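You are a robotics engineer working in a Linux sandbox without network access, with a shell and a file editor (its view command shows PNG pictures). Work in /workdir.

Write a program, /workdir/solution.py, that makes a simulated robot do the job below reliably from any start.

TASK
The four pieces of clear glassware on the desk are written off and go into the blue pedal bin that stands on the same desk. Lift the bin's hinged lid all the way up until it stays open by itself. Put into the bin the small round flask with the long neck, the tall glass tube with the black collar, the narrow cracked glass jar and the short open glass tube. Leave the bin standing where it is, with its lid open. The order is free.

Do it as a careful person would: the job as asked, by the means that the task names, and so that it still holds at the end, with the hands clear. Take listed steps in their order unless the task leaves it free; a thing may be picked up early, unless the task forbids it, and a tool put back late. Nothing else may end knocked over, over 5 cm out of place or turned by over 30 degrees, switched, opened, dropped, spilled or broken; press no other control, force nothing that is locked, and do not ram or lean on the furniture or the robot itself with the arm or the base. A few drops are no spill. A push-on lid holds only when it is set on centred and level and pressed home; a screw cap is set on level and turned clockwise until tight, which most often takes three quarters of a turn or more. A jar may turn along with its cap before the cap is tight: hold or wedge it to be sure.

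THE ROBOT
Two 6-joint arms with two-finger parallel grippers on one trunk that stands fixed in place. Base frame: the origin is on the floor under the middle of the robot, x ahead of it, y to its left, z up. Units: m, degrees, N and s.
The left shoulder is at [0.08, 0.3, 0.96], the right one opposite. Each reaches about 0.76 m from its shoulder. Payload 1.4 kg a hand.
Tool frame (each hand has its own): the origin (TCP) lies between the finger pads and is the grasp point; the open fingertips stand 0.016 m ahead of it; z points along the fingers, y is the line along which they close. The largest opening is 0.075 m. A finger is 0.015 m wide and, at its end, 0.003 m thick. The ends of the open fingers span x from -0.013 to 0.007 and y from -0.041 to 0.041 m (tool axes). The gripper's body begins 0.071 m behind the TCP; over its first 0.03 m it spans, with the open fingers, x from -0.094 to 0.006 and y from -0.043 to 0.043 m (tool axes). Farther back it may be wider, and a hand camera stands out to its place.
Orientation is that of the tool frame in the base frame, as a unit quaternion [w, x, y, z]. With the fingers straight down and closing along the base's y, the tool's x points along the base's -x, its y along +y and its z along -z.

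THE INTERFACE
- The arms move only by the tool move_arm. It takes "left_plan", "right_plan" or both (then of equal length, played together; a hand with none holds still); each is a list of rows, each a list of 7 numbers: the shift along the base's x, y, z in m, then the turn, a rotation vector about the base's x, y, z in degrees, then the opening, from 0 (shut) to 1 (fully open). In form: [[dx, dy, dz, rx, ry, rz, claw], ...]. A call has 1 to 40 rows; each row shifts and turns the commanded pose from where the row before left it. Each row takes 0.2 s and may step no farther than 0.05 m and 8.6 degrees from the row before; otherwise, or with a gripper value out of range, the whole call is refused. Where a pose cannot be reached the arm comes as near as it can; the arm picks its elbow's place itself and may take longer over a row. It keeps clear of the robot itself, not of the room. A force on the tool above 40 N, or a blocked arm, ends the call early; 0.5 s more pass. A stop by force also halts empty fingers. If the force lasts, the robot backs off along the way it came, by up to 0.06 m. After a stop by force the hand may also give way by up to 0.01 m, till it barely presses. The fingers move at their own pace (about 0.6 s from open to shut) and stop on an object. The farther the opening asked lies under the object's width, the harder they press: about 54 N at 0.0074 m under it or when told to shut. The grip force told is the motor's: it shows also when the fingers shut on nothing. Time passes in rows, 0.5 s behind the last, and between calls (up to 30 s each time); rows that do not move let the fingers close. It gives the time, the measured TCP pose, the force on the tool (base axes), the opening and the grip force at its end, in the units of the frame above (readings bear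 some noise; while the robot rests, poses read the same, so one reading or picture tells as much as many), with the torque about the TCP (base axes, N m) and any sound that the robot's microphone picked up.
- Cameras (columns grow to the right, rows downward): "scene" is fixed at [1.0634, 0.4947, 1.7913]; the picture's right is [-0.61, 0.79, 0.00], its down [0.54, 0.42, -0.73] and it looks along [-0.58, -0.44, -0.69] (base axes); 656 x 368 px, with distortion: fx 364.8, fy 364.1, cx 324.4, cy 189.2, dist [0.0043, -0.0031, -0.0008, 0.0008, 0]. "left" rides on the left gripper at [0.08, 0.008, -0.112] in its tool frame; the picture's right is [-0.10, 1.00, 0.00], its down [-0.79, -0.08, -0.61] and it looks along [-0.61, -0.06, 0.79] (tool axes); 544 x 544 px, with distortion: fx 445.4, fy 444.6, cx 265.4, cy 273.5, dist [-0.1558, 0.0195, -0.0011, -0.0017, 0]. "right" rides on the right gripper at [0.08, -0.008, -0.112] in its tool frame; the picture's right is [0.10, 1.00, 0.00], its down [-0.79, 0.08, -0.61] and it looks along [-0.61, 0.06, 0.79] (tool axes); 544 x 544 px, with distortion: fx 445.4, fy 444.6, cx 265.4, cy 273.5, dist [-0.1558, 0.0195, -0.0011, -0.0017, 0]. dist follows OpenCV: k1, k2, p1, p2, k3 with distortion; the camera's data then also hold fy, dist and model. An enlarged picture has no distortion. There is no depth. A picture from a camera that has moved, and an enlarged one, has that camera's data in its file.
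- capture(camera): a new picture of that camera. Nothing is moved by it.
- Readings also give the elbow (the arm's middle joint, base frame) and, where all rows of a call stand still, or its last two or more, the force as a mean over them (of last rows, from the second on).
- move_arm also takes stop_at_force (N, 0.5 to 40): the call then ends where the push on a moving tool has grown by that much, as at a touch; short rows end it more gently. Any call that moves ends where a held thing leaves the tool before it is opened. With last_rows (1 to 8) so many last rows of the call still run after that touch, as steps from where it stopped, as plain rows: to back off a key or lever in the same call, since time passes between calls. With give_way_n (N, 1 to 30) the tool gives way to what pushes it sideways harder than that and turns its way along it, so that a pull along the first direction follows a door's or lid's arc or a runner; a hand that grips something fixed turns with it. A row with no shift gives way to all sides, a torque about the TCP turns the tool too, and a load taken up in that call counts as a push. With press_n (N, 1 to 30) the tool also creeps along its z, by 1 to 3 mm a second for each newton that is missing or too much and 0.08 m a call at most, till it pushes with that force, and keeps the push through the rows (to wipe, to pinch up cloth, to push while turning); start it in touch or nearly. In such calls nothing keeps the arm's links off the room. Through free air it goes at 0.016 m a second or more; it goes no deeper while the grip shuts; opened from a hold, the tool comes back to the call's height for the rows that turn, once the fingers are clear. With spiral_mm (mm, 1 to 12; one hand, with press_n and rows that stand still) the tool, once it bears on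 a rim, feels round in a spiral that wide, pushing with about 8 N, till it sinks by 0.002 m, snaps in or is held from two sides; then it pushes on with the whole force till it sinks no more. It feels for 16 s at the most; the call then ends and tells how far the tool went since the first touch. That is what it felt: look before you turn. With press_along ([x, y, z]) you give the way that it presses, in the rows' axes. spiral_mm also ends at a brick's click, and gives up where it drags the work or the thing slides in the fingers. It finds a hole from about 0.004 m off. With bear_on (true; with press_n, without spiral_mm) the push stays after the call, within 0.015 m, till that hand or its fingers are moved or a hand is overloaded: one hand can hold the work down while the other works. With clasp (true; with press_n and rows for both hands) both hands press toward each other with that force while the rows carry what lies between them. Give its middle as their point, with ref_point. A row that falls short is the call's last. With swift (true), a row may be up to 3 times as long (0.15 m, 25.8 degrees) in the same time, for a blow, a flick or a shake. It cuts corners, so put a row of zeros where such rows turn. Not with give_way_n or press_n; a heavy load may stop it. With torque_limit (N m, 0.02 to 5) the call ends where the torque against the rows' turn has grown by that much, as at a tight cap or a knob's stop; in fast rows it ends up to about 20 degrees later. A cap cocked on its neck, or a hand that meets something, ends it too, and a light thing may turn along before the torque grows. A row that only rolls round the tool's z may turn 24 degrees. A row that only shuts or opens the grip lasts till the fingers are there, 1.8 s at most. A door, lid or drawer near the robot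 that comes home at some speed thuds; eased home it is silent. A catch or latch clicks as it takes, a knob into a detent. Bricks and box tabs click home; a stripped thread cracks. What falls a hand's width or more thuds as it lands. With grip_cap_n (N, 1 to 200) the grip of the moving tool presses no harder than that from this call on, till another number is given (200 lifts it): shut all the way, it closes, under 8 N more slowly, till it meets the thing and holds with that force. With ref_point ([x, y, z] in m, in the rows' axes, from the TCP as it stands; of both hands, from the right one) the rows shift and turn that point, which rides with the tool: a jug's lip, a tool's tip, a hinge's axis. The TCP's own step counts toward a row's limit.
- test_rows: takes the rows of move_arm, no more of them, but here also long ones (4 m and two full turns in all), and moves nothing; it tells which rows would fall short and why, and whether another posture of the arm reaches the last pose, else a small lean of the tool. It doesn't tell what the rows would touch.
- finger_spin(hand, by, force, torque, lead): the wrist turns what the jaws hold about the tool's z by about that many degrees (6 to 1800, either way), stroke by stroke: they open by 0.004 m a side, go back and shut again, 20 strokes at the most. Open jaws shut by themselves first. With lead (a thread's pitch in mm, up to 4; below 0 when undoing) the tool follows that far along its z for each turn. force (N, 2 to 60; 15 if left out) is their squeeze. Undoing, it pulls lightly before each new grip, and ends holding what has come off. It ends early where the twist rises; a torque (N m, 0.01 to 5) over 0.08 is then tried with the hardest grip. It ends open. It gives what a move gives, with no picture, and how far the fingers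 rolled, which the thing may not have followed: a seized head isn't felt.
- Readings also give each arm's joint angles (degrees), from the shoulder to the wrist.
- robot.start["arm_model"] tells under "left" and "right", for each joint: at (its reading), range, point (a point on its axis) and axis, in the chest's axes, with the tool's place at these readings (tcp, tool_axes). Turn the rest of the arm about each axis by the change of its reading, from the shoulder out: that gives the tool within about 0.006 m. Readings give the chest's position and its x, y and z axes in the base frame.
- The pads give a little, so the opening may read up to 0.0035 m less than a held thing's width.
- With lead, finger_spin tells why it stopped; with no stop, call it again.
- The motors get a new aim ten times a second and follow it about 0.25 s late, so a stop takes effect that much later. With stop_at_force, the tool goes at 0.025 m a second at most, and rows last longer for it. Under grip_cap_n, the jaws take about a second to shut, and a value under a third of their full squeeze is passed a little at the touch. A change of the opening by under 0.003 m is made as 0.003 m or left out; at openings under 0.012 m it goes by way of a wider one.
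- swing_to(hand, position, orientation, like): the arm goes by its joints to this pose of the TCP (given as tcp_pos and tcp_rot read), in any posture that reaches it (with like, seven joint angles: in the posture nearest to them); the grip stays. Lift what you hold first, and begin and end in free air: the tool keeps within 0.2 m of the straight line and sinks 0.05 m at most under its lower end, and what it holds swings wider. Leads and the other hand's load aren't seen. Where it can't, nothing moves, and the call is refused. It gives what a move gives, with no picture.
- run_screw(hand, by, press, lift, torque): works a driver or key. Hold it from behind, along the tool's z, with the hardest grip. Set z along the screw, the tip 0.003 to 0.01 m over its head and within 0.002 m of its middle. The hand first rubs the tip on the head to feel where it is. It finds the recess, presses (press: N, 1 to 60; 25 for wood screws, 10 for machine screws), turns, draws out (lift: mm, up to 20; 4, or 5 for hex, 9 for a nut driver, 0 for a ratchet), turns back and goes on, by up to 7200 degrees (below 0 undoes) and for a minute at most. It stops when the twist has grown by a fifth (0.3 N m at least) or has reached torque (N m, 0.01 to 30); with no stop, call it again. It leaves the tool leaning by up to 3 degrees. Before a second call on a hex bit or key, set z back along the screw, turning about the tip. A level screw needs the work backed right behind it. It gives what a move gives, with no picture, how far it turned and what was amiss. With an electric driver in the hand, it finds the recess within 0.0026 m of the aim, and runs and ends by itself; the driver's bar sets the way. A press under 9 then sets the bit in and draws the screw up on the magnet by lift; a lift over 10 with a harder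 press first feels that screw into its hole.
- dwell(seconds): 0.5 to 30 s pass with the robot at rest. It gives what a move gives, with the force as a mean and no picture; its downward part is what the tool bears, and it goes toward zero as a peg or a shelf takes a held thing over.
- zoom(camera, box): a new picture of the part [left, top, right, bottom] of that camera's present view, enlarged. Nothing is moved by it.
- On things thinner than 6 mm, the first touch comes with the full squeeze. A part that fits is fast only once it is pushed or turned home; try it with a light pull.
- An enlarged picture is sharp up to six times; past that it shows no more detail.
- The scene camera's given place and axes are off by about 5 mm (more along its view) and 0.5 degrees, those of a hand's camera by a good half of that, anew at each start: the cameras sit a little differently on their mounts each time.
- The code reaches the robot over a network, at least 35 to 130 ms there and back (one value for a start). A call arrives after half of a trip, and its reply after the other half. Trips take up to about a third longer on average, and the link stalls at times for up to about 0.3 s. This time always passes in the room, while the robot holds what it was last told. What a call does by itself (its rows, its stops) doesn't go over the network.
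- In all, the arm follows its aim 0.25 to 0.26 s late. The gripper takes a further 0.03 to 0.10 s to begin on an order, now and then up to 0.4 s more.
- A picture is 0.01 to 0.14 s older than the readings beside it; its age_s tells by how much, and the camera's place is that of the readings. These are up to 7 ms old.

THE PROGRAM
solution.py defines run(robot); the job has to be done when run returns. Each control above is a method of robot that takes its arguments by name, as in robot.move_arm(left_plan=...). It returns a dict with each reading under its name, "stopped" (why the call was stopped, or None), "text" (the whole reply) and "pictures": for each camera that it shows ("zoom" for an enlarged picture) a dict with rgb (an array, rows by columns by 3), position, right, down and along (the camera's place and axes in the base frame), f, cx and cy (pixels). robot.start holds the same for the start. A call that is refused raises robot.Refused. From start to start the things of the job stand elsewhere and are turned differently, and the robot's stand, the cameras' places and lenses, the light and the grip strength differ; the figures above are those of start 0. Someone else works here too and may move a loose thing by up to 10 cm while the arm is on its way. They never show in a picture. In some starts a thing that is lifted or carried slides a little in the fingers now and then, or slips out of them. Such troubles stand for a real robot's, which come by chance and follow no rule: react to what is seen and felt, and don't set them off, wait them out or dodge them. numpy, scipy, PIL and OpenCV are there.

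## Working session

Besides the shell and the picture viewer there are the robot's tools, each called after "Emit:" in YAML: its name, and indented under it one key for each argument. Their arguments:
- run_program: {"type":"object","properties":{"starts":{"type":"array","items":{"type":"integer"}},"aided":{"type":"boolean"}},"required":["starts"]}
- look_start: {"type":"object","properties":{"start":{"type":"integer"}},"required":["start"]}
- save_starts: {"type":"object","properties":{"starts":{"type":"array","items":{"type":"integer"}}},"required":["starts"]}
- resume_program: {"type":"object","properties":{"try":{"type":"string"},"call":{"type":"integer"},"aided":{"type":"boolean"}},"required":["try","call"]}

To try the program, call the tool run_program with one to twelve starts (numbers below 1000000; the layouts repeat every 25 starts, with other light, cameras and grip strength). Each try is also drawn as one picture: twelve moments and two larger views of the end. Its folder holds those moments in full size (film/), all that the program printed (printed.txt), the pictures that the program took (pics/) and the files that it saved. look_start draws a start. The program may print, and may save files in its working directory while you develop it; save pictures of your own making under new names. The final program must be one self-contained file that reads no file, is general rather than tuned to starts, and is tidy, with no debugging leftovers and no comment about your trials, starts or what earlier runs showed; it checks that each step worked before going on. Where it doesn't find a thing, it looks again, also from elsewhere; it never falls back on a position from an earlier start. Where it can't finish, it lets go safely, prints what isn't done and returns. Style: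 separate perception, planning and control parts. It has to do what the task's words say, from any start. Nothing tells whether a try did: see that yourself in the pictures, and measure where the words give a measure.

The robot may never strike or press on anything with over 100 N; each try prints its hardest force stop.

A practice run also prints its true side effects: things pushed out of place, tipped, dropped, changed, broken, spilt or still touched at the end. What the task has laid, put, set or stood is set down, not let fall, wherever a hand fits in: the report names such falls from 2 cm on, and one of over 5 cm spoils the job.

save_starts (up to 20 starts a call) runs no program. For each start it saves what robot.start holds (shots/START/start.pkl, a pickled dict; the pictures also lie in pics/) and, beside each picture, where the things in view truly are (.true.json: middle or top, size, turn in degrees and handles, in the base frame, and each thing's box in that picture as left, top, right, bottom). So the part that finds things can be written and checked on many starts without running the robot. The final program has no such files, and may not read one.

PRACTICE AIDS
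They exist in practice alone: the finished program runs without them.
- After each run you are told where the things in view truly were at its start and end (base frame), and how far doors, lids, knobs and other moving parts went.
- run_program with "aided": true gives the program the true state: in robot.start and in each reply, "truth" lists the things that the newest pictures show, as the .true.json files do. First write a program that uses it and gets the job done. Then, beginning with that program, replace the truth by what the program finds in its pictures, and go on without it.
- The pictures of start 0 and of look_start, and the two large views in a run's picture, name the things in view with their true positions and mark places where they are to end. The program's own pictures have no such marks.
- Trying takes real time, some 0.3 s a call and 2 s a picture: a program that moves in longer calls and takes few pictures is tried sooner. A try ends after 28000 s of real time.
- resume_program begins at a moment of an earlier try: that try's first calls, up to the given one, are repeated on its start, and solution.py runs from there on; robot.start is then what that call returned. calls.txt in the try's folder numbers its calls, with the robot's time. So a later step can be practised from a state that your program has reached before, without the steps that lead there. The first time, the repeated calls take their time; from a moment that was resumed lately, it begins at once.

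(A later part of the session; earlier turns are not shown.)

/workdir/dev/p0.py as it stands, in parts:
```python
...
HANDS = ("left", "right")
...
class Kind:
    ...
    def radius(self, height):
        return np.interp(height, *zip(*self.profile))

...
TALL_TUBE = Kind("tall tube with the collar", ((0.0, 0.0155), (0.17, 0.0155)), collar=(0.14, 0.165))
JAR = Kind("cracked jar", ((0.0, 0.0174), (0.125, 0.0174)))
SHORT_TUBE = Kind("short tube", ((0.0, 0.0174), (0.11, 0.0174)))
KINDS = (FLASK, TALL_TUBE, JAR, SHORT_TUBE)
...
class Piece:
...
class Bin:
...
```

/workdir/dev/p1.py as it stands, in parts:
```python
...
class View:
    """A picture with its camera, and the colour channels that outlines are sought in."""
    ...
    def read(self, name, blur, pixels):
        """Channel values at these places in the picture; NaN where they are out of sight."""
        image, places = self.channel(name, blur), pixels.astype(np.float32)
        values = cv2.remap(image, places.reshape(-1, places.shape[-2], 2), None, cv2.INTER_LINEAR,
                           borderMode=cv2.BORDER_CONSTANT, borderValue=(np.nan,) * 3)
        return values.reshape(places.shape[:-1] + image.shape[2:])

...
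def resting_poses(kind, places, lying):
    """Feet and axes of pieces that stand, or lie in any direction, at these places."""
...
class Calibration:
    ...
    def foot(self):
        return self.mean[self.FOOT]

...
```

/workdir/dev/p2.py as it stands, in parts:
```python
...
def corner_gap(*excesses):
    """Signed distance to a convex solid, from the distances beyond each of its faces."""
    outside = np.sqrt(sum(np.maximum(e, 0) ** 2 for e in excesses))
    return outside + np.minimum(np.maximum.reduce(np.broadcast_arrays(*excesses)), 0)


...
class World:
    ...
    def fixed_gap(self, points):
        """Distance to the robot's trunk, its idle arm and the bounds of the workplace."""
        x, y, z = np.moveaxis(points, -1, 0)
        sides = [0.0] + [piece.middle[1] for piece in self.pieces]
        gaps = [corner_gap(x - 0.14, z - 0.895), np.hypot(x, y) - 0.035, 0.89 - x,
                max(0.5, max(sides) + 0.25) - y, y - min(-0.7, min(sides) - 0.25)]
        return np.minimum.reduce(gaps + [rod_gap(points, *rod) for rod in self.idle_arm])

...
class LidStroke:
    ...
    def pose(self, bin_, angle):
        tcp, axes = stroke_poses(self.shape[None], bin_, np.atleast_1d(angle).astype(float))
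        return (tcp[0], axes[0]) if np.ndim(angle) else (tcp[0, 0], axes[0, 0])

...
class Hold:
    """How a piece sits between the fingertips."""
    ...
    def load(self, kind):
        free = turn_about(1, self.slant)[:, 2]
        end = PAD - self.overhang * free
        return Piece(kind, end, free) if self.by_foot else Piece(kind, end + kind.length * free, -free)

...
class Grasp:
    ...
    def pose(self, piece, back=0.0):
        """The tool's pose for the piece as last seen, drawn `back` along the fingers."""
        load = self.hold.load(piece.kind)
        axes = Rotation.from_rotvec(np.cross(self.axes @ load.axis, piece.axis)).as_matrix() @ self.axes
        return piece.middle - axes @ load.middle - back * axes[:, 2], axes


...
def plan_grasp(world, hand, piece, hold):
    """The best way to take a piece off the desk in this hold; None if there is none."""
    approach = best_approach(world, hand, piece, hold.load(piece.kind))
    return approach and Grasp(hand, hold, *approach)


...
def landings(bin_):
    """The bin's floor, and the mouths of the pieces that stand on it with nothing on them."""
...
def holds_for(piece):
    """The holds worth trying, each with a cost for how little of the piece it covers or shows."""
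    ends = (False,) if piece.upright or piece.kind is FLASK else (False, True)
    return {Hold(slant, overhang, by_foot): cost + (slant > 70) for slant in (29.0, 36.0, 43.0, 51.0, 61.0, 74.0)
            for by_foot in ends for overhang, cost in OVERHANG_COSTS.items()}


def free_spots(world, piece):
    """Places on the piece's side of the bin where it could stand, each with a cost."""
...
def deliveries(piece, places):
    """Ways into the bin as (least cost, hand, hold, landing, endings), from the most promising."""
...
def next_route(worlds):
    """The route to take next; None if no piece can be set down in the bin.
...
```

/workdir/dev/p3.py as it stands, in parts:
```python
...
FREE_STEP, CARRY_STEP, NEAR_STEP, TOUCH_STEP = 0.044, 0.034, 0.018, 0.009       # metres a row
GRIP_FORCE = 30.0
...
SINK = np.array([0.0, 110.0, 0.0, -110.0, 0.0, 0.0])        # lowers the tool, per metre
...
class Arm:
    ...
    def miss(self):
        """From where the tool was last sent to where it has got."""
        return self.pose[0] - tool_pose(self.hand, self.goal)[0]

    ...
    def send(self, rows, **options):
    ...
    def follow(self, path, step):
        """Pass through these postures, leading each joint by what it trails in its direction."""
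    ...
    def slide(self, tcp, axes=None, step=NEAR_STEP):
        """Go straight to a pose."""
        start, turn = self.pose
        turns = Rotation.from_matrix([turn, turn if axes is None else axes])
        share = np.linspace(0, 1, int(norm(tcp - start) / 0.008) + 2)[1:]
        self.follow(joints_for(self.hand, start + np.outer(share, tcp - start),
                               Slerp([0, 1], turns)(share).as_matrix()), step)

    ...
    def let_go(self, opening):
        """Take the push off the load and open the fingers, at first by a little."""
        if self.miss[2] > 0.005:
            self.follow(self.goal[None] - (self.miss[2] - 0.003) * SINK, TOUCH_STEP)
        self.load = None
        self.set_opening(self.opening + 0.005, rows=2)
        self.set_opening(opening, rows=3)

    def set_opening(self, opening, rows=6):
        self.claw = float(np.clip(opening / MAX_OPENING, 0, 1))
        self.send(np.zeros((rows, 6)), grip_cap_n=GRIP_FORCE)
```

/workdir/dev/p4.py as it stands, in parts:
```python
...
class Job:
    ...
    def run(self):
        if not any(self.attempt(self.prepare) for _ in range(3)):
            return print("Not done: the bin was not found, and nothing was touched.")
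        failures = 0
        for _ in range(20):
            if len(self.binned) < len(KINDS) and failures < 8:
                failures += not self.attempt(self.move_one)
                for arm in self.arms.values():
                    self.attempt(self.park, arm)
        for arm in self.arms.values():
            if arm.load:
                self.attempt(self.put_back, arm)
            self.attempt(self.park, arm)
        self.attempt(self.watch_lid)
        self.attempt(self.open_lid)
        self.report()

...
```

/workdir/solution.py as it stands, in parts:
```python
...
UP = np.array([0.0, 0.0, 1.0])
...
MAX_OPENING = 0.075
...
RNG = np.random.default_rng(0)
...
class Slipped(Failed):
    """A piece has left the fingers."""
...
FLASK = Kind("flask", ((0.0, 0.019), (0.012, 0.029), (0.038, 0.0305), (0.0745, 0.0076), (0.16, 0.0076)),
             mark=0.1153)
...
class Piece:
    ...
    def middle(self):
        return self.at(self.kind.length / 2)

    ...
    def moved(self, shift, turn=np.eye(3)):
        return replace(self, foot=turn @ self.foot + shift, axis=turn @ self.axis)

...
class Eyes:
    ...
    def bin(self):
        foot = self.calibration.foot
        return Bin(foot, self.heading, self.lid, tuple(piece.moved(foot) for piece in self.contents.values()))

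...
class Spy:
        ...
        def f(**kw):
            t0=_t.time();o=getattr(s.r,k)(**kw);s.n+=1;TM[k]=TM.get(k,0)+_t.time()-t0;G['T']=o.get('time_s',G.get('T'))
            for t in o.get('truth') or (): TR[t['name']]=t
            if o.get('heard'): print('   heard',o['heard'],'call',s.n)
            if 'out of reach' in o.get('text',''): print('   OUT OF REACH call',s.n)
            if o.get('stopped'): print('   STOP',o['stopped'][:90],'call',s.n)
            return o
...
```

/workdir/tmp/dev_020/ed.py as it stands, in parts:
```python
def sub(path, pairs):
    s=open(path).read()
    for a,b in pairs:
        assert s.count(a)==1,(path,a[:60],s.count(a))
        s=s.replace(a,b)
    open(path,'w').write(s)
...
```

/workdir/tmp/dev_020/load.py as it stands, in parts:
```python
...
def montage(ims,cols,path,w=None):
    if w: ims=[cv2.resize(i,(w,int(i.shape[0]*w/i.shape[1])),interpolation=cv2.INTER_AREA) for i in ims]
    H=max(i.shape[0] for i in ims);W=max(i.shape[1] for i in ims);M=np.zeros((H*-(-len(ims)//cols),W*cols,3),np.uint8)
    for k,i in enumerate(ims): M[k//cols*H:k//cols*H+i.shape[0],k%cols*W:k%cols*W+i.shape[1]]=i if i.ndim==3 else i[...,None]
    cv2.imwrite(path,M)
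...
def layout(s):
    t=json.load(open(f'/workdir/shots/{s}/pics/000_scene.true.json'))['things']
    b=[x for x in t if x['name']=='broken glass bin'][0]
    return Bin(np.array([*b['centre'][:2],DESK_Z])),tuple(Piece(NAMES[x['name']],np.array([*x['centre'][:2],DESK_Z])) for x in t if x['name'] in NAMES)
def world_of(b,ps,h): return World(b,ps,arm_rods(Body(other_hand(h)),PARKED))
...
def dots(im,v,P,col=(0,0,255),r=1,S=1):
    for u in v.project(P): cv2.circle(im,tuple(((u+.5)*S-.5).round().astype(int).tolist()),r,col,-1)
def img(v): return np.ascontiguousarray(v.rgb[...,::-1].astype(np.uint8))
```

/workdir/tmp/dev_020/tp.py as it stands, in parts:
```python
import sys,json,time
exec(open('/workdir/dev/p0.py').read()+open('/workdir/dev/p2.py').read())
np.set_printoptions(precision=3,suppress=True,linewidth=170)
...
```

```bash
cd /workdir && cat > dev/t.py <<'E'
exec(open('/workdir/dev/seq.py').read().split("if __name__")[0])
L=pickle.load(open('runs/040_start26/log.pkl','rb'));K={k.name:k for k in KINDS}
st=[e for e in L if e['tag']=='state'][-1];pk=[e for e in L if e['tag']=='peek'][-1]
print(st['pieces'],st['lid'],st['heading'])
bb=Bin(pk['foot'],st['heading'],st['lid'],tuple(Piece(K[n],f,a) for n,f,a in pk['contents']))
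sh=[Piece(K[n],f,a) for n,f,a in st['pieces'] if K[n] is SHORT_TUBE][0]
W={h:world_of(bb,(sh,),h) for h in HANDS}
print([(h.slant,h.overhang) for h in holds_for(sh) if plan_grasp(W['left'],'left',sh,h)])
print([(round(d[0]),d[1][0],d[2].slant,d[2].overhang,d[3].support and d[3].support.kind.name[:2]) for d in deliveries(sh,landings(bb))][:12])
print(next_route(W))
E
OPENBLAS_NUM_THREADS=1 python3 dev/t.py
```

```text
[('tall tube with the collar', array([ 0.498, -0.1  ,  0.73 ]), array([-0.005, -0.007,  1.   ])), ('short tube', array([0.637, 0.467, 0.729]), array([-0.004, -0.007,  1.   ]))] 93.19931350487323 1.2864125550775976
[]
[(70, 'l', 51.0, 0.032, 'ta'), (70, 'l', 61.0, 0.032, 'ta'), (73, 'l', 51.0, 0.022, 'ta'), (73, 'l', 61.0, 0.022, 'ta'), (77, 'l', 74.0, 0.022, 'ta'), (82, 'l', 74.0, 0.032, 'ta'), (85, 'l', 61.0, 0.013, 'ta'), (85, 'l', 51.0, 0.013, 'ta'), (86, 'l', 74.0, 0.013, 'ta'), (92, 'l', 43.0, 0.032, 'ta'), (100, 'l', 29.0, 0.013, None), (105, 'l', 43.0, 0.022, 'ta')]
None
```

```bash
cd /workdir && cat > dev/t.py <<'E'
exec(open('/workdir/dev/load.py').read())
ims=[]
for s in (0,1,2,10,11,16):
    S=pickle.load(open(f'shots/{s}/start.pkl','rb'));v=View(S['pictures']['scene']);im=img(v);b,ps=layout(s)
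    for y,c in((.7,(0,0,255)),(1.,(0,200,0)),(1.3,(255,0,0))):
        dots(im,v,np.array([[x,y,0] for x in np.arange(-1,1,.05)]),c)
    dots(im,v,np.array([[x,b.foot[1]+.6,.73] for x in np.arange(.3,.9,.03)]),(255,0,255))
    dots(im,v,np.array([[x,b.foot[1]-.6,.73] for x in np.arange(.3,.9,.03)]),(255,0,255))
    ims.append(im)
montage(ims,2,'m.png',600)
for s in range(25):
    b,ps=layout(s);d=np.array([p.foot-b.foot for p in ps]);print(s,d[:,1].min().round(2),d[:,1].max().round(2),end=' | ')
E
OPENBLAS_NUM_THREADS=1 python3 dev/t.py
```

```text
0 -0.31 0.3 | 1 -0.36 0.36 | 2 -0.32 0.34 | 3 -0.35 0.32 | 4 -0.36 0.29 | 5 -0.3 0.32 | 6 -0.29 0.35 | 7 -0.36 0.36 | 8 -0.38 0.26 | 9 -0.3 0.35 | 10 -0.33 0.27 | 11 -0.37 0.36 | 12 -0.37 0.36 | 13 -0.39 0.32 | 14 -0.3 0.25 | 15 -0.33 0.32 | 16 -0.35 0.29 | 17 -0.32 0.31 | 18 -0.35 0.32 | 19 -0.38 0.29 | 20 -0.3 0.32 | 21 -0.31 0.28 | 22 -0.34 0.25 | 23 -0.39 0.31 | 24 -0.4 0.32 | 
```

View /workdir/m.png

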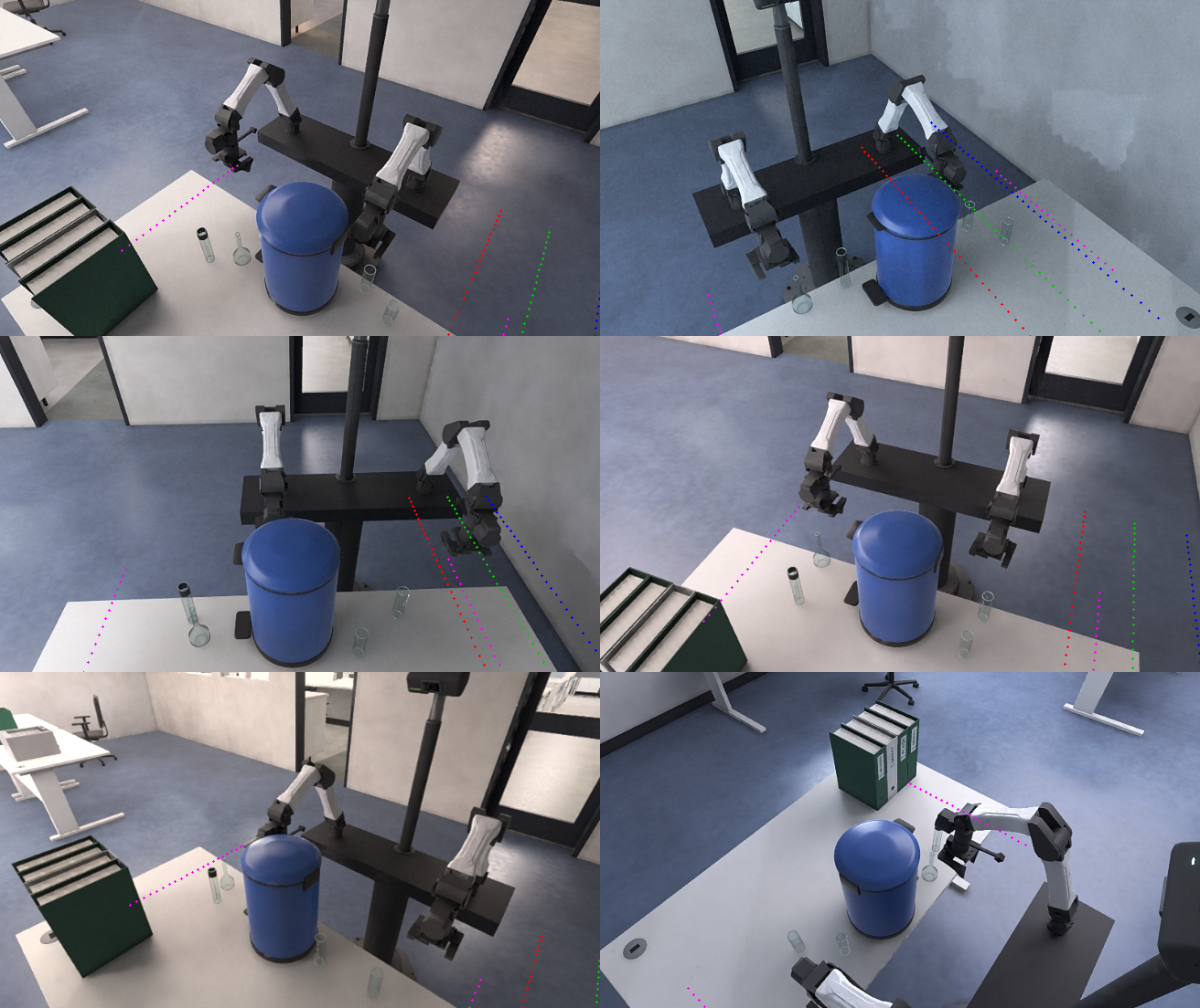

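```bash
cd /workdir && cat > dev/e.py <<'E'
from ed import *
sub('dev/p2.py',[("""        sides = [0.0] + [piece.middle[1] for piece in self.pieces]
        gaps = [corner_gap(x - 0.14, z - 0.895), np.hypot(x, y) - 0.035, 0.89 - x,
                max(0.5, max(sides) + 0.25) - y, y - min(-0.7, min(sides) - 0.25)]
""","""        gaps = [corner_gap(x - 0.14, z - 0.895), np.hypot(x, y) - 0.035, 0.89 - x,
                max(0.5, self.bin.foot[1] + 0.62) - y, y - min(-0.7, self.bin.foot[1] - 0.65)]
""")])
sub('dev/p3.py',[("""        if self.miss[2] > 0.005:
            self.follow(self.goal[None] - (self.miss[2] - 0.003) * SINK, TOUCH_STEP)
""","""        if self.miss[2] > 0.005:
            with suppress(Stopped):
                self.follow(self.goal[None] - (self.miss[2] - 0.003) * SINK, TOUCH_STEP)
"""),
("""        self.claw = float(np.clip(opening / MAX_OPENING, 0, 1))
        self.send(np.zeros((rows, 6)), grip_cap_n=GRIP_FORCE)
""","""        \"\"\"Move the fingers; if a touch of the arm stops that, it also ends the push, so go on.\"\"\"
        self.claw = float(np.clip(opening / MAX_OPENING, 0, 1))
        for _ in range(3):
            with suppress(Stopped):
                return self.send(np.zeros((rows, 6)), grip_cap_n=GRIP_FORCE)
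""")])
E
PYTHONPATH=dev python3 dev/e.py
cat > dev/lay.py <<'E'

LAID=set()
def _cl(s,arm,f=Job.check_load):
    f(s,arm);k=arm.load.kind
    if k not in LAID:
        LAID.add(k);tcp,R=arm.pose;a=np.radians(RNG.uniform(-70,70));T=Rotation.from_rotvec(np.radians(-38 if k is FLASK else -24)*np.array([-np.sin(a),np.cos(a),0])).as_matrix()
        foot=arm.load.moved(tcp,R).foot
        arm.slide(foot+T@(tcp-foot)+[.01,0,-.015],T@R);piece=arm.load.moved(*arm.pose);arm.load=None
        arm.set_opening(MAX_OPENING);arm.slide(arm.pose[0]+.05*UP);arm.trail=[];print('LAID',k.name,'call',G['spy'].n)
        raise Slipped(piece)
Job.check_load=_cl
E
sed -i 's/failures < 8/failures < 8/' dev/p4.py; ./mk x; sed -i 's/failures < 8/failures < 14/; s/for _ in range(20):/for _ in range(30):/' solution.py; cat dev/lay.py >> solution.py; sed -n 1,533p dev/p1.py | grep -n "^def \|^class " 
```

```text
2339 solution.py
9:class View:
104:def ring(count):
109:def facing(eye, foot, axis):
117:def silhouette(eye, foot, axis, heights, radii, slopes=0.0):
128:def arc(eye, foot, axis, height, radius, angles):
137:def backing(rise, full):
178:def glass_backing(view, part, width, points, inward):
184:def glass_outline(eye, kind, foot, axis, heights):
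196:def paint_backing(view, kind, foot, axis, width):
211:def glass_score(view, kind, foot, axis, width, heights=None):
220:def fit_piece(view, guess, shifts, tilts, pivot):
258:def fit_resting(view, guess, spread, tilt):
264:def fit_held(view, guess, tcp, axes):
271:def fit_leaning(view, standing, floor):
282:def resting_poses(kind, places, lying):
293:def find_pieces(view, kinds, allowed, middle, reach, lying):
312:def same_thing(eye, piece, other):
319:def distinct(eye, candidates, least):
337:def body_outline(eye, foot, axis):
347:def body_score(view, foot, axis, width, full=0.1):
357:def rim_outline(eye, foot, axis, radius=RIM_RADIUS):
364:def rim_score(view, foot, axis, width):
376:def fit_bin_foot(view, desk):
389:def lid_score(view, foot, headings, angles, width):
408:def fit_lid(views, bin_):
428:def mount_error(view, tcp, axes, opening):
453:def reading_error(hand, q, offsets, slack=np.zeros(6)):
463:class Calibration:
```

Emit:
run_program:
  starts: [29,32]
  aided: true

```text
start 29: the program ran to its end; ended at 2449 s after 708 calls; force stops 0; side effects: corrosion tube was dropped, not set down; corrosion tube was let fall 5 cm into its place; picture: runs/041_start29/film.png
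truly, at the start (base frame, m): broken glass bin lid middle [0.59, 0.049, 1.093], turned to -0.0 degrees (shut 0.0, open 94.0); cracked jar middle [0.514, 0.344, 0.792], turned -144.0 degrees; broken glass bin middle [0.59, 0.05, 0.902], turned 0.0 degrees; volumetric flask middle [0.518, -0.141, 0.81], turned -5.0 degrees; corrosion tube middle [0.63, 0.284, 0.785], turned 66.0 degrees; viscometer tube middle [0.529, -0.306, 0.815], turned 105.0 degrees; broken glass bin pedal middle [0.59, -0.1, 0.769], turned to -0.0 degrees (shut 0.0, open 6.0)
truly, at the end (base frame, m): broken glass bin lid middle [0.59, 0.198, 1.204], turned to 94.0 degrees (shut 0.0, open 94.0); broken glass bin middle [0.59, 0.05, 0.902], turned 0.0 degrees; corrosion tube middle [0.571, 0.296, 0.747], turned 81.0 degrees; broken glass bin pedal middle [0.591, -0.1, 0.769], turned to -0.0 degrees (shut 0.0, open 6.0)
truly, parts that move: broken glass bin lid turns from 0 (shut) to 94 (open) degrees: -0 at the start, -0 to 94 on the way, 94 at the end; broken glass bin pedal turns from 0 (shut) to 6 (open) degrees: -0 at the start, -0 to -0 on the way, -0 at the end
02), ('sh', 0.98), ('cr', 0.79), ('cr', 0.78)] missing ['ta', 'cr']
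   found [] missing ['ta', 'cr']
   found [('cr', 0.76), ('cr', 0.72), ('cr', 0.4), ('cr', 0.38), ('ta', 0.16), ('ta', 0.14)] missing ['ta', 'cr']
   found [] missing ['ta', 'cr']
   found [('ta', 0.06), ('cr', -0.03), ('cr', -0.08)] missing ['ta', 'cr']
   found [] missing ['ta', 'cr']
   found [('cr', 0.89), ('cr', 0.84), ('cr', 0.26), ('ta', 0.25), ('ta', 0.16), ('ta', -0.31)] missing ['ta', 'cr']
   found [] missing ['ta', 'cr']
   found [('ta', -0.06), ('ta', -0.08)] missing ['ta', 'cr']
   found [] missing ['ta', 'cr']
   found [('cr', 0.78), ('cr', 0.77), ('ta', 0.17), ('cr', 0.03), ('ta', 0.01), ('ta', -0.07)] missing ['ta', 'cr']
   found [] missing ['ta', 'cr']
   found [('cr', -0.43), ('cr', -0.46)] missing ['ta', 'cr']
   found [] missing ['ta', 'cr']
   found [] missing ['ta', 'cr']
   found [] missing ['ta', 'cr']
   found [] missing ['ta', 'cr']
Trouble: no piece is found within reach
   watch lid 94 head 1
   found [('sh', -0.13), ('cr', -0.17)] missing ['ta', 'cr', 'sh']
   found [('sh', 1.04), ('sh', 1.02), ('sh', 1.02), ('sh', 0.97), ('cr', 0.79), ('cr', 0.74)] missing ['ta', 'cr']
   found [] missing ['ta', 'cr']
   found [('cr', 0.71), ('cr', 0.65), ('cr', 0.48), ('cr', 0.48), ('ta', 0.17), ('ta', 0.13)] missing ['ta', 'cr']
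   found [] missing ['ta', 'cr']
   found [('ta', 0.13), ('ta', 0.07), ('cr', 0.01), ('cr', -0.06)] missing ['ta', 'cr']
   found [] missing ['ta', 'cr']
   found [('cr', 0.85), ('cr', 0.81), ('cr', 0.26), ('cr', 0.25), ('ta', 0.22), ('ta', 0.19)] missing ['ta', 'cr']
   found [] missing ['ta', 'cr']
   found [('ta', 0.04), ('ta', -0.05), ('cr', -0.15), ('ta', -0.23), ('cr', -0.25)] missing ['ta', 'cr']
   found [] missing ['ta', 'cr']
   found [('cr', 0.78), ('cr', 0.78), ('cr', 0.49), ('ta', 0.3), ('cr', 0.03), ('ta', -0.01)] missing ['ta', 'cr']
   found [] missing ['ta', 'cr']
   found [('cr', -0.42), ('cr', -0.43)] missing ['ta', 'cr']
   found [] missing ['ta', 'cr']
   found [] missing ['ta', 'cr']
   found [] missing ['ta', 'cr']
   found [('cr', -0.12)] missing ['ta', 'cr']
Trouble: no piece is found within reach
   watch lid 94 head 1
The flask is in the bin, let go from 13 mm.
Not done: the tall tube with the collar is not in the bin.
Not done: the cracked jar is not in the bin.
Not done: the short tube is not in the bin.
The lid stands open.
calls 708 {'move_arm': 3483, 'capture': 688, 'zoom': 304, 'swing_to': 1} T 2419 cpu 2149 t 6602

start 32: the program ran to its end; ended at 2194 s after 561 calls; force stops 0; side effects: corrosion tube was let fall 5 cm into its place; picture: runs/041_start32/film.png
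truly, at the start (base frame, m): broken glass bin lid middle [0.59, 0.049, 1.093], turned to -0.0 degrees (shut 0.0, open 94.0); cracked jar middle [0.527, 0.412, 0.792], turned -45.0 degrees; broken glass bin middle [0.59, 0.05, 0.902], turned 0.0 degrees; volumetric flask middle [0.472, -0.244, 0.81], turned -86.0 degrees; corrosion tube middle [0.575, 0.324, 0.785], turned 40.0 degrees; viscometer tube middle [0.689, -0.308, 0.815], turned -56.0 degrees; broken glass bin pedal middle [0.59, -0.1, 0.769], turned to -0.0 degrees (shut 0.0, open 6.0)
truly, at the end (base frame, m): broken glass bin lid middle [0.591, 0.2, 1.204], turned to 94.0 degrees (shut 0.0, open 94.0); cracked jar middle [0.558, 0.5, 0.018], turned -58.0 degrees; broken glass bin middle [0.59, 0.052, 0.902], turned 0.0 degrees; corrosion tube middle [0.493, 0.335, 0.747], turned -57.0 degrees; viscometer tube middle [0.629, -0.243, 0.745], turned -138.0 degrees; broken glass bin pedal middle [0.589, -0.098, 0.769], turned to -0.0 degrees (shut 0.0, open 6.0)
truly, parts that move: broken glass bin lid turns from 0 (shut) to 94 (open) degrees: -0 at the start, -0 to 94 on the way, 94 at the end; broken glass bin pedal turns from 0 (shut) to 6 (open) degrees: -0 at the start, -0 to -0 on the way, -0 at the end
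', 1.2), ('ta', 0.83), ('sh', 0.69), ('sh', 0.68), ('sh', 0.67), ('cr', 0.37)] missing ['fl', 'cr']
   found [] missing ['fl', 'cr']
   found [] missing ['fl', 'cr']
   found [] missing ['fl', 'cr']
   found [('cr', 0.18), ('cr', 0.18), ('fl', 0.15), ('cr', 0.05), ('cr', 0.04), ('fl', -0.03)] missing ['fl', 'cr']
   found [] missing ['fl', 'cr']
   found [] missing ['fl', 'cr']
   found [('cr', 0.2)] missing ['fl', 'cr']
   found [('cr', -0.06), ('fl', -0.07), ('cr', -0.1), ('cr', -0.1), ('cr', -0.1), ('fl', -0.5)] missing ['fl', 'cr']
   found [] missing ['fl', 'cr']
   found [('cr', 0.48), ('cr', 0.48), ('cr', -0.38), ('cr', -0.39), ('fl', -0.4)] missing ['fl', 'cr']
   found [] missing ['fl', 'cr']
   found [('fl', 0.09), ('cr', 0.07), ('cr', 0.04), ('fl', -0.02), ('cr', -0.03), ('cr', -0.05)] missing ['fl', 'cr']
   found [] missing ['fl', 'cr']
   found [] missing ['fl', 'cr']
   found [] missing ['fl', 'cr']
   found [] missing ['fl', 'cr']
Trouble: no piece is found within reach
   watch lid 94 head -0
   found [('ta', 0.36), ('ta', 0.32), ('ta', 0.32), ('fl', 0.18), ('fl', 0.17)] missing ['fl', 'ta', 'cr', 'sh']
   found [('ta', 1.19), ('ta', 0.82), ('sh', 0.68), ('sh', 0.68), ('sh', 0.65), ('sh', 0.65)] missing ['fl', 'cr']
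   found [] missing ['fl', 'cr']
   found [] missing ['fl', 'cr']
   found [] missing ['fl', 'cr']
   found [('cr', 0.22), ('cr', 0.21), ('fl', 0.15), ('cr', 0.06), ('cr', 0.03), ('fl', -0.02)] missing ['fl', 'cr']
   found [] missing ['fl', 'cr']
   found [] missing ['fl', 'cr']
   found [('cr', 0.17), ('cr', 0.14)] missing ['fl', 'cr']
   found [('cr', -0.04), ('cr', -0.07), ('cr', -0.07), ('fl', -0.09), ('cr', -0.28), ('fl', -0.46)] missing ['fl', 'cr']
   found [] missing ['fl', 'cr']
   found [('cr', 0.5), ('cr', 0.49), ('cr', -0.36), ('cr', -0.38), ('fl', -0.43)] missing ['fl', 'cr']
   found [] missing ['fl', 'cr']
   found [('fl', 0.08), ('cr', 0.07), ('cr', 0.04), ('fl', -0.0), ('cr', -0.04), ('cr', -0.05)] missing ['fl', 'cr']
   found [] missing ['fl', 'cr']
   found [] missing ['fl', 'cr']
   found [] missing ['fl', 'cr']
   found [] missing ['fl', 'cr']
Trouble: no piece is found within reach
   watch lid 94 head -0
Not done: the flask is not in the bin.
Not done: the tall tube with the collar is not in the bin.
Not done: the cracked jar is not in the bin.
Not done: the short tube is not in the bin.
The lid stands open.
calls 561 {'move_arm': 3552, 'capture': 817, 'zoom': 657, 'swing_to': 1} T 2164 cpu 2840 t 7839
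```

```bash
cd /workdir; for r in 041_start29 041_start32; do echo $r; grep -E "LOW|ROUTE|Trouble|LAID|STOP|heard|peek" runs/$r/printed.txt | sed -E 's/ gap \[[^]]*\]//; s/ q \[[^]]*\]//; s/ F \[[^]]*\]//; s/ with the collar//' | cut -c1-140 | uniq -c | head -40; done
```

```text
041_start29
      1 ROUTE cracked jar left 36.0 0.013 None call 36 T 93
      1    peek#11 []
      1    heard thud, thud call 59
      1 LAID cracked jar call 60
      1 Trouble: the cracked jar has slipped out
      1 ROUTE flask right 61.0 0.032 [ 0.489 -0.152  0.73 ] call 96 T 241
      1 LAID flask call 111
      1 Trouble: the flask has slipped out
      1 ROUTE flask right 61.0 0.032 [ 0.489 -0.152  0.73 ] call 148 T 364
      1    LOW flask h -1 plan 4 miss [-1, -1, 1] err [2, -1, -3] tilt 1 call 169
      1 ROUTE flask left 43.0 0.013 None call 208 T 502
      1    LOW flask h 13 plan 15 miss [1, 0, -8] [2, 5, 9] site [43, -46] err [-3, -4, 1] tilt 2 call 236
      1    peek#39 [('fl', [42, -43, 0], 0, [-3, -1, -1])]
      1 ROUTE tall tube right 51.0 0.032 [ 0.489 -0.202  0.73 ] call 280 T 689
      1    heard thud, thud call 296
      1 LAID tall tube call 297
      1 Trouble: the tall tube has slipped out
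      1 ROUTE short tube left 51.0 0.032 None call 333 T 865
      1 LAID short tube call 348
      1 Trouble: the short tube has slipped out
     10 Trouble: no piece is found within reach
041_start32
      1 ROUTE cracked jar left 43.0 0.013 None call 36 T 93
      1    peek#11 []
      1    STOP stopped in row 5 (left hand): the held thing left the tool; the commanded pose is now the  call 56
      1 Trouble: the cracked jar has slipped out
      1 ROUTE cracked jar left 36.0 0.013 None call 64 T 160
      1    heard thud, thud call 78
      1 LAID cracked jar call 79
      1 Trouble: the cracked jar has slipped out
      1 ROUTE flask left 61.0 0.032 [ 0.493 -0.154  0.731] call 116 T 292
      1    heard thud call 131
      1 LAID flask call 131
      1 Trouble: the flask has slipped out
      1 ROUTE tall tube right 61.0 0.032 [ 0.493 -0.154  0.731] call 168 T 446
      1 LAID tall tube call 183
      1 Trouble: the tall tube has slipped out
      1 ROUTE short tube left 36.0 0.007 None call 220 T 625
      1 LAID short tube call 235
      1 Trouble: the short tube has slipped out
      9 Trouble: no piece is found within reach
```

```bash
cd /workdir && cat > dev/t.py <<'E'
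exec(open('/workdir/dev/seq.py').read().split("if __name__")[0])
b,ps=layout(4);b=replace(b,lid=94)
def lying(kind,x,y,a):
    ax=np.array([np.cos(np.radians(a)),np.sin(np.radians(a)),0]);return Piece(kind,np.array([x,y,.73+kind.radius(0.)])-ax*kind.length/2,ax)
for kind,x,y in((SHORT_TUBE,.571,.296),(SHORT_TUBE,.493,.335),(TALL_TUBE,.629,-.243),(JAR,.7,.3)):
  for a in range(0,360,45):
    p=lying(kind,x,y,a);W={h:world_of(b,(p,),h) for h in HANDS}
    G=[(h[0],int(H.slant),int(H.by_foot)) for h in HANDS for H in holds_for(p) if H.overhang==.022 and plan_grasp(W[h],h,p,H)]
    print(kind.name[:2],a,' '.join('%s%d%s'%(h,s,'F'*f) for h,s,f in G))
E
OPENBLAS_NUM_THREADS=1 python3 dev/t.py; sed -n 255,335p dev/p1.py; grep -A4 "LAID short" runs/041_start29/printed.txt | cut -c1-150
```

```text
sh 0 
sh 45 
sh 90 l61 l74
sh 135 
sh 180 
sh 225 
sh 270 l61F l74F
sh 315 
sh 0 
sh 45 
sh 90 l51 l61 l74
sh 135 l36 l43 l51 l61
sh 180 
sh 225 
sh 270 l51F l61F l74F
sh 315 l36F l43F l51F l61F
ta 0 
ta 45 
ta 90 
ta 135 
ta 180 
ta 225 
ta 270 
ta 315 
cr 0 
cr 45 
cr 90 
cr 135 
cr 180 
cr 225 
cr 270 
cr 315 
    return Piece(kind, *poses(best)), score / (0.5 + 0.25 * in_sight[[0, -1]].sum())


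def fit_resting(view, guess, spread, tilt):
    """Fit a piece on the desk; `spread` is the doubt along x, y and z, `tilt` that of its axis."""
    tilts = np.radians(tilt) * np.linalg.svd(guess.axis[None])[2][1:]
    return fit_piece(view, guess, np.diag(spread), tilts, 0.7 * guess.kind.length)


def fit_held(view, guess, tcp, axes):
    """Fit a piece between a tool's pads, where it can slide along itself and swing."""
    across, normal = np.cross(guess.axis, axes[:, 1]), axes[:, 1]
    return fit_piece(view, guess, np.array([0.008 * guess.axis, 0.003 * across, 0.0008 * normal]),
                     np.array([0.06 * across, 0.015 * normal]), (tcp - guess.foot) @ guess.axis)


def fit_leaning(view, standing, floor):
    """Fit a piece that has tipped over its foot against the wall of the bin with this floor."""
    kind = standing.kind
    lean = (floor + (MOUTH_RADIUS - kind.radius(kind.length)) * ring(150) - standing.foot) * [1, 1, 0]
    lean = lean[norm(lean) < max(0.9 * kind.length, norm(lean).min() + 0.001)] / kind.length
    axes = unit(lean + np.outer(np.sqrt(np.maximum(1 - norm(lean) ** 2, 0)), UP))
    feet = standing.foot + np.outer(kind.radius(0.0) * norm(lean), UP)
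    best = glass_score(view, kind, feet, axes, 0.003 / view.pixel_size(standing.middle)).argmax()
    return fit_resting(view, Piece(kind, feet[best], axes[best]), (0.004, 0.004, 0.003), 3.0)


def resting_poses(kind, places, lying):
    """Feet and axes of pieces that stand, or lie in any direction, at these places."""
    if not lying:
        return places, np.broadcast_to(UP, places.shape)
    belly, radius = max(kind.profile, key=lambda ring: ring[1])
    droop = np.arcsin((radius - kind.radius(kind.length)) / (kind.length - belly))
    axes = np.cos(droop) * ring(36) - np.sin(droop) * UP
    feet = places[:, None] + radius * UP - belly * axes - (kind.length / 2 - belly) * axes * [1, 1, 0]
    return feet.reshape(-1, 3), np.tile(axes, (len(places), 1))


def find_pieces(view, kinds, allowed, middle, reach, lying):
    """Scored candidates for pieces that rest at the `allowed` places within `reach` (x, y) of `middle`."""
    pitch = 0.008 if lying else 0.005
    places = middle + stack(*np.meshgrid(*(np.arange(-r, r, pitch) for r in reach)), 0.0).reshape(-1, 3)
    places = places[view.shows(places + 0.03 * UP) & allowed(places)]
    found = []
    for kind in kinds if len(places) else ():
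        feet, axes = resting_poses(kind, places, lying)
        width = 0.8 * pitch / view.pixel_size(places.mean(0))
        scores = np.concatenate([glass_score(view, kind, feet[i:i + 4000], axes[i:i + 4000], width)
                                 for i in range(0, len(feet), 4000)])
        for _ in range(4 if lying else 3):
            guess = Piece(kind, feet[scores.argmax()], axes[scores.argmax()])
            if scores.max() > 0.15:
                found.append(fit_resting(view, guess, (pitch, pitch, 0.003), 5.0 if lying else 0.8))
            scores[norm(feet - guess.foot) < 0.025] = -1.0
    return found


def same_thing(eye, piece, other):
    """Whether two pieces overlap, or have ends on one line of sight."""
    ends, other_ends = (p.at(np.array([0.0, p.kind.length])) - eye for p in (piece, other))
    off_line = norm(np.cross(ends[:, None], unit(other_ends)))
    return norm(piece.middle - other.middle) < 0.03 or off_line.min() < 0.009


def distinct(eye, candidates, least):
    """The pieces, by kind, that together score most over `least`, each a different thing."""
    def choose(kinds):
        chosen = []
        for kind in kinds:
            free = [(piece, score) for piece, score in candidates if piece.kind is kind and score > least
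                    and not any(same_thing(eye, piece, other) for other, _ in chosen)]
            chosen += sorted(free, key=lambda pair: -pair[1])[:1]
        return chosen

    best = max(map(choose, permutations(KINDS)), key=lambda chosen: sum(score - least for _, score in chosen))
    return {piece.kind: piece for piece, _ in best}


# ----------------------------------------------------------------------------
# Perception: the bin
# ----------------------------------------------------------------------------
LAID short tube call 348
Trouble: the short tube has slipped out
   watch lid 94 head 1
   found [('sh', -0.17), ('cr', -0.19)] missing ['ta', 'cr', 'sh']
   found [('sh', 1.04), ('sh', 1.04), ('sh', 1.02), ('sh', 1.02), ('sh', 0.97), ('cr', 0.74)] missing ['ta', 'cr']
```

```bash
cd /workdir && cp -r dev bak/c3 && cat > dev/t.py <<'E'
exec(open('/workdir/dev/seq.py').read().split("if __name__")[0])
b,ps=layout(4);b=replace(b,lid=94)
def lying(kind,x,y,a):
    f,ax=resting_poses(kind,np.array([[x,y,.73]]),True);k=a//10;return Piece(kind,f[k],ax[k])
SL=(-120,-105,-90,-75,-60,-45,-35,45,60,75,90,105,120)
for kind,x,y in((SHORT_TUBE,.571,.296),(TALL_TUBE,.629,-.243),(JAR,.7,.3),(FLASK,.55,-.2)):
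  p=lying(kind,x,y,0);W={h:world_of(b,(p,),h) for h in HANDS}
  sp=[s for s,_ in free_spots(W['left'],p)]
  print('stand',[(h[0],s) for h in HANDS for s in SL if any(plan_grasp(W[h],h,q,Hold(s,.03)) for q in sp[::3])])
  for a in range(0,360,30):
    p=lying(kind,x,y,a);W={h:world_of(b,(p,),h) for h in HANDS}
    G=[(h[0],s) for h in HANDS for s in SL if plan_grasp(W[h],h,p,Hold(s,.03))]
    print(kind.name[:2],a,' '.join('%s%d'%g for g in G))
E
OPENBLAS_NUM_THREADS=1 python3 dev/t.py
```

```text
stand [('l', -60), ('l', -45), ('l', -35), ('l', 45), ('l', 60), ('l', 75), ('r', 60), ('r', 75), ('r', 90)]
sh 0 l105 l120
sh 30 l105 l120
sh 60 l90 l105 l120
sh 90 l-90 l-75 l-60 l60 l75 l90
sh 120 l-90 l-75 l-60 l-45 l45 l60 l75
sh 150 l-90 l-75 l-60 l-45
sh 180 l-75 l-60 l-45 l-35
sh 210 l-90 l-75 l-60 l-45
sh 240 l-105 l-90 l-75 l-60
sh 270 l-120 l-105 l105 l120
sh 300 l-120 l120
sh 330 l105 l120
stand [('l', 45), ('l', 60), ('l', 75), ('l', 90), ('l', 105), ('r', -60), ('r', -45), ('r', -35), ('r', 45), ('r', 60), ('r', 75)]
ta 0 
ta 30 
ta 60 
ta 90 r-105 r120
ta 120 r-90 r-75 r-60 r90
ta 150 r-75 r-60 r-45
ta 180 r-75 r-60 r-45
ta 210 r-75 r-60 r-45
ta 240 r-75 r-60 r-45 r45 r60
ta 270 r-90
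ta 300 r-120 r120
ta 330 
stand [('l', -60), ('l', -45), ('l', -35), ('l', 45), ('l', 60), ('l', 75), ('r', 60), ('r', 75), ('r', 90)]
cr 0 
cr 30 
cr 60 
cr 90 
cr 120 l-45 l60 l75
cr 150 l-60 l-45
cr 180 l-60 l-45
cr 210 l-60 l-45
cr 240 
cr 270 
cr 300 
cr 330 
stand [('l', 45), ('l', 60), ('l', 75), ('l', 90), ('r', -60), ('r', -45), ('r', -35), ('r', 45), ('r', 60), ('r', 75)]
fl 0 r120
fl 30 
fl 60 
fl 90 r-120
fl 120 
fl 150 l-45 l-35 r-105 r-90 r-75 r-60 r-45 r-35
fl 180 l-35 r-105 r-90 r-75 r-60 r-45 r-35
fl 210 r-105 r-90 r-75 r-60 r-45 r-35
fl 240 r-105 r-90 r-75 r-60
fl 270 r-105 r-90 r-75 r-60 r60 r75 r90 r105 r120
fl 300 r-105 r105 r120
fl 330 r120
```

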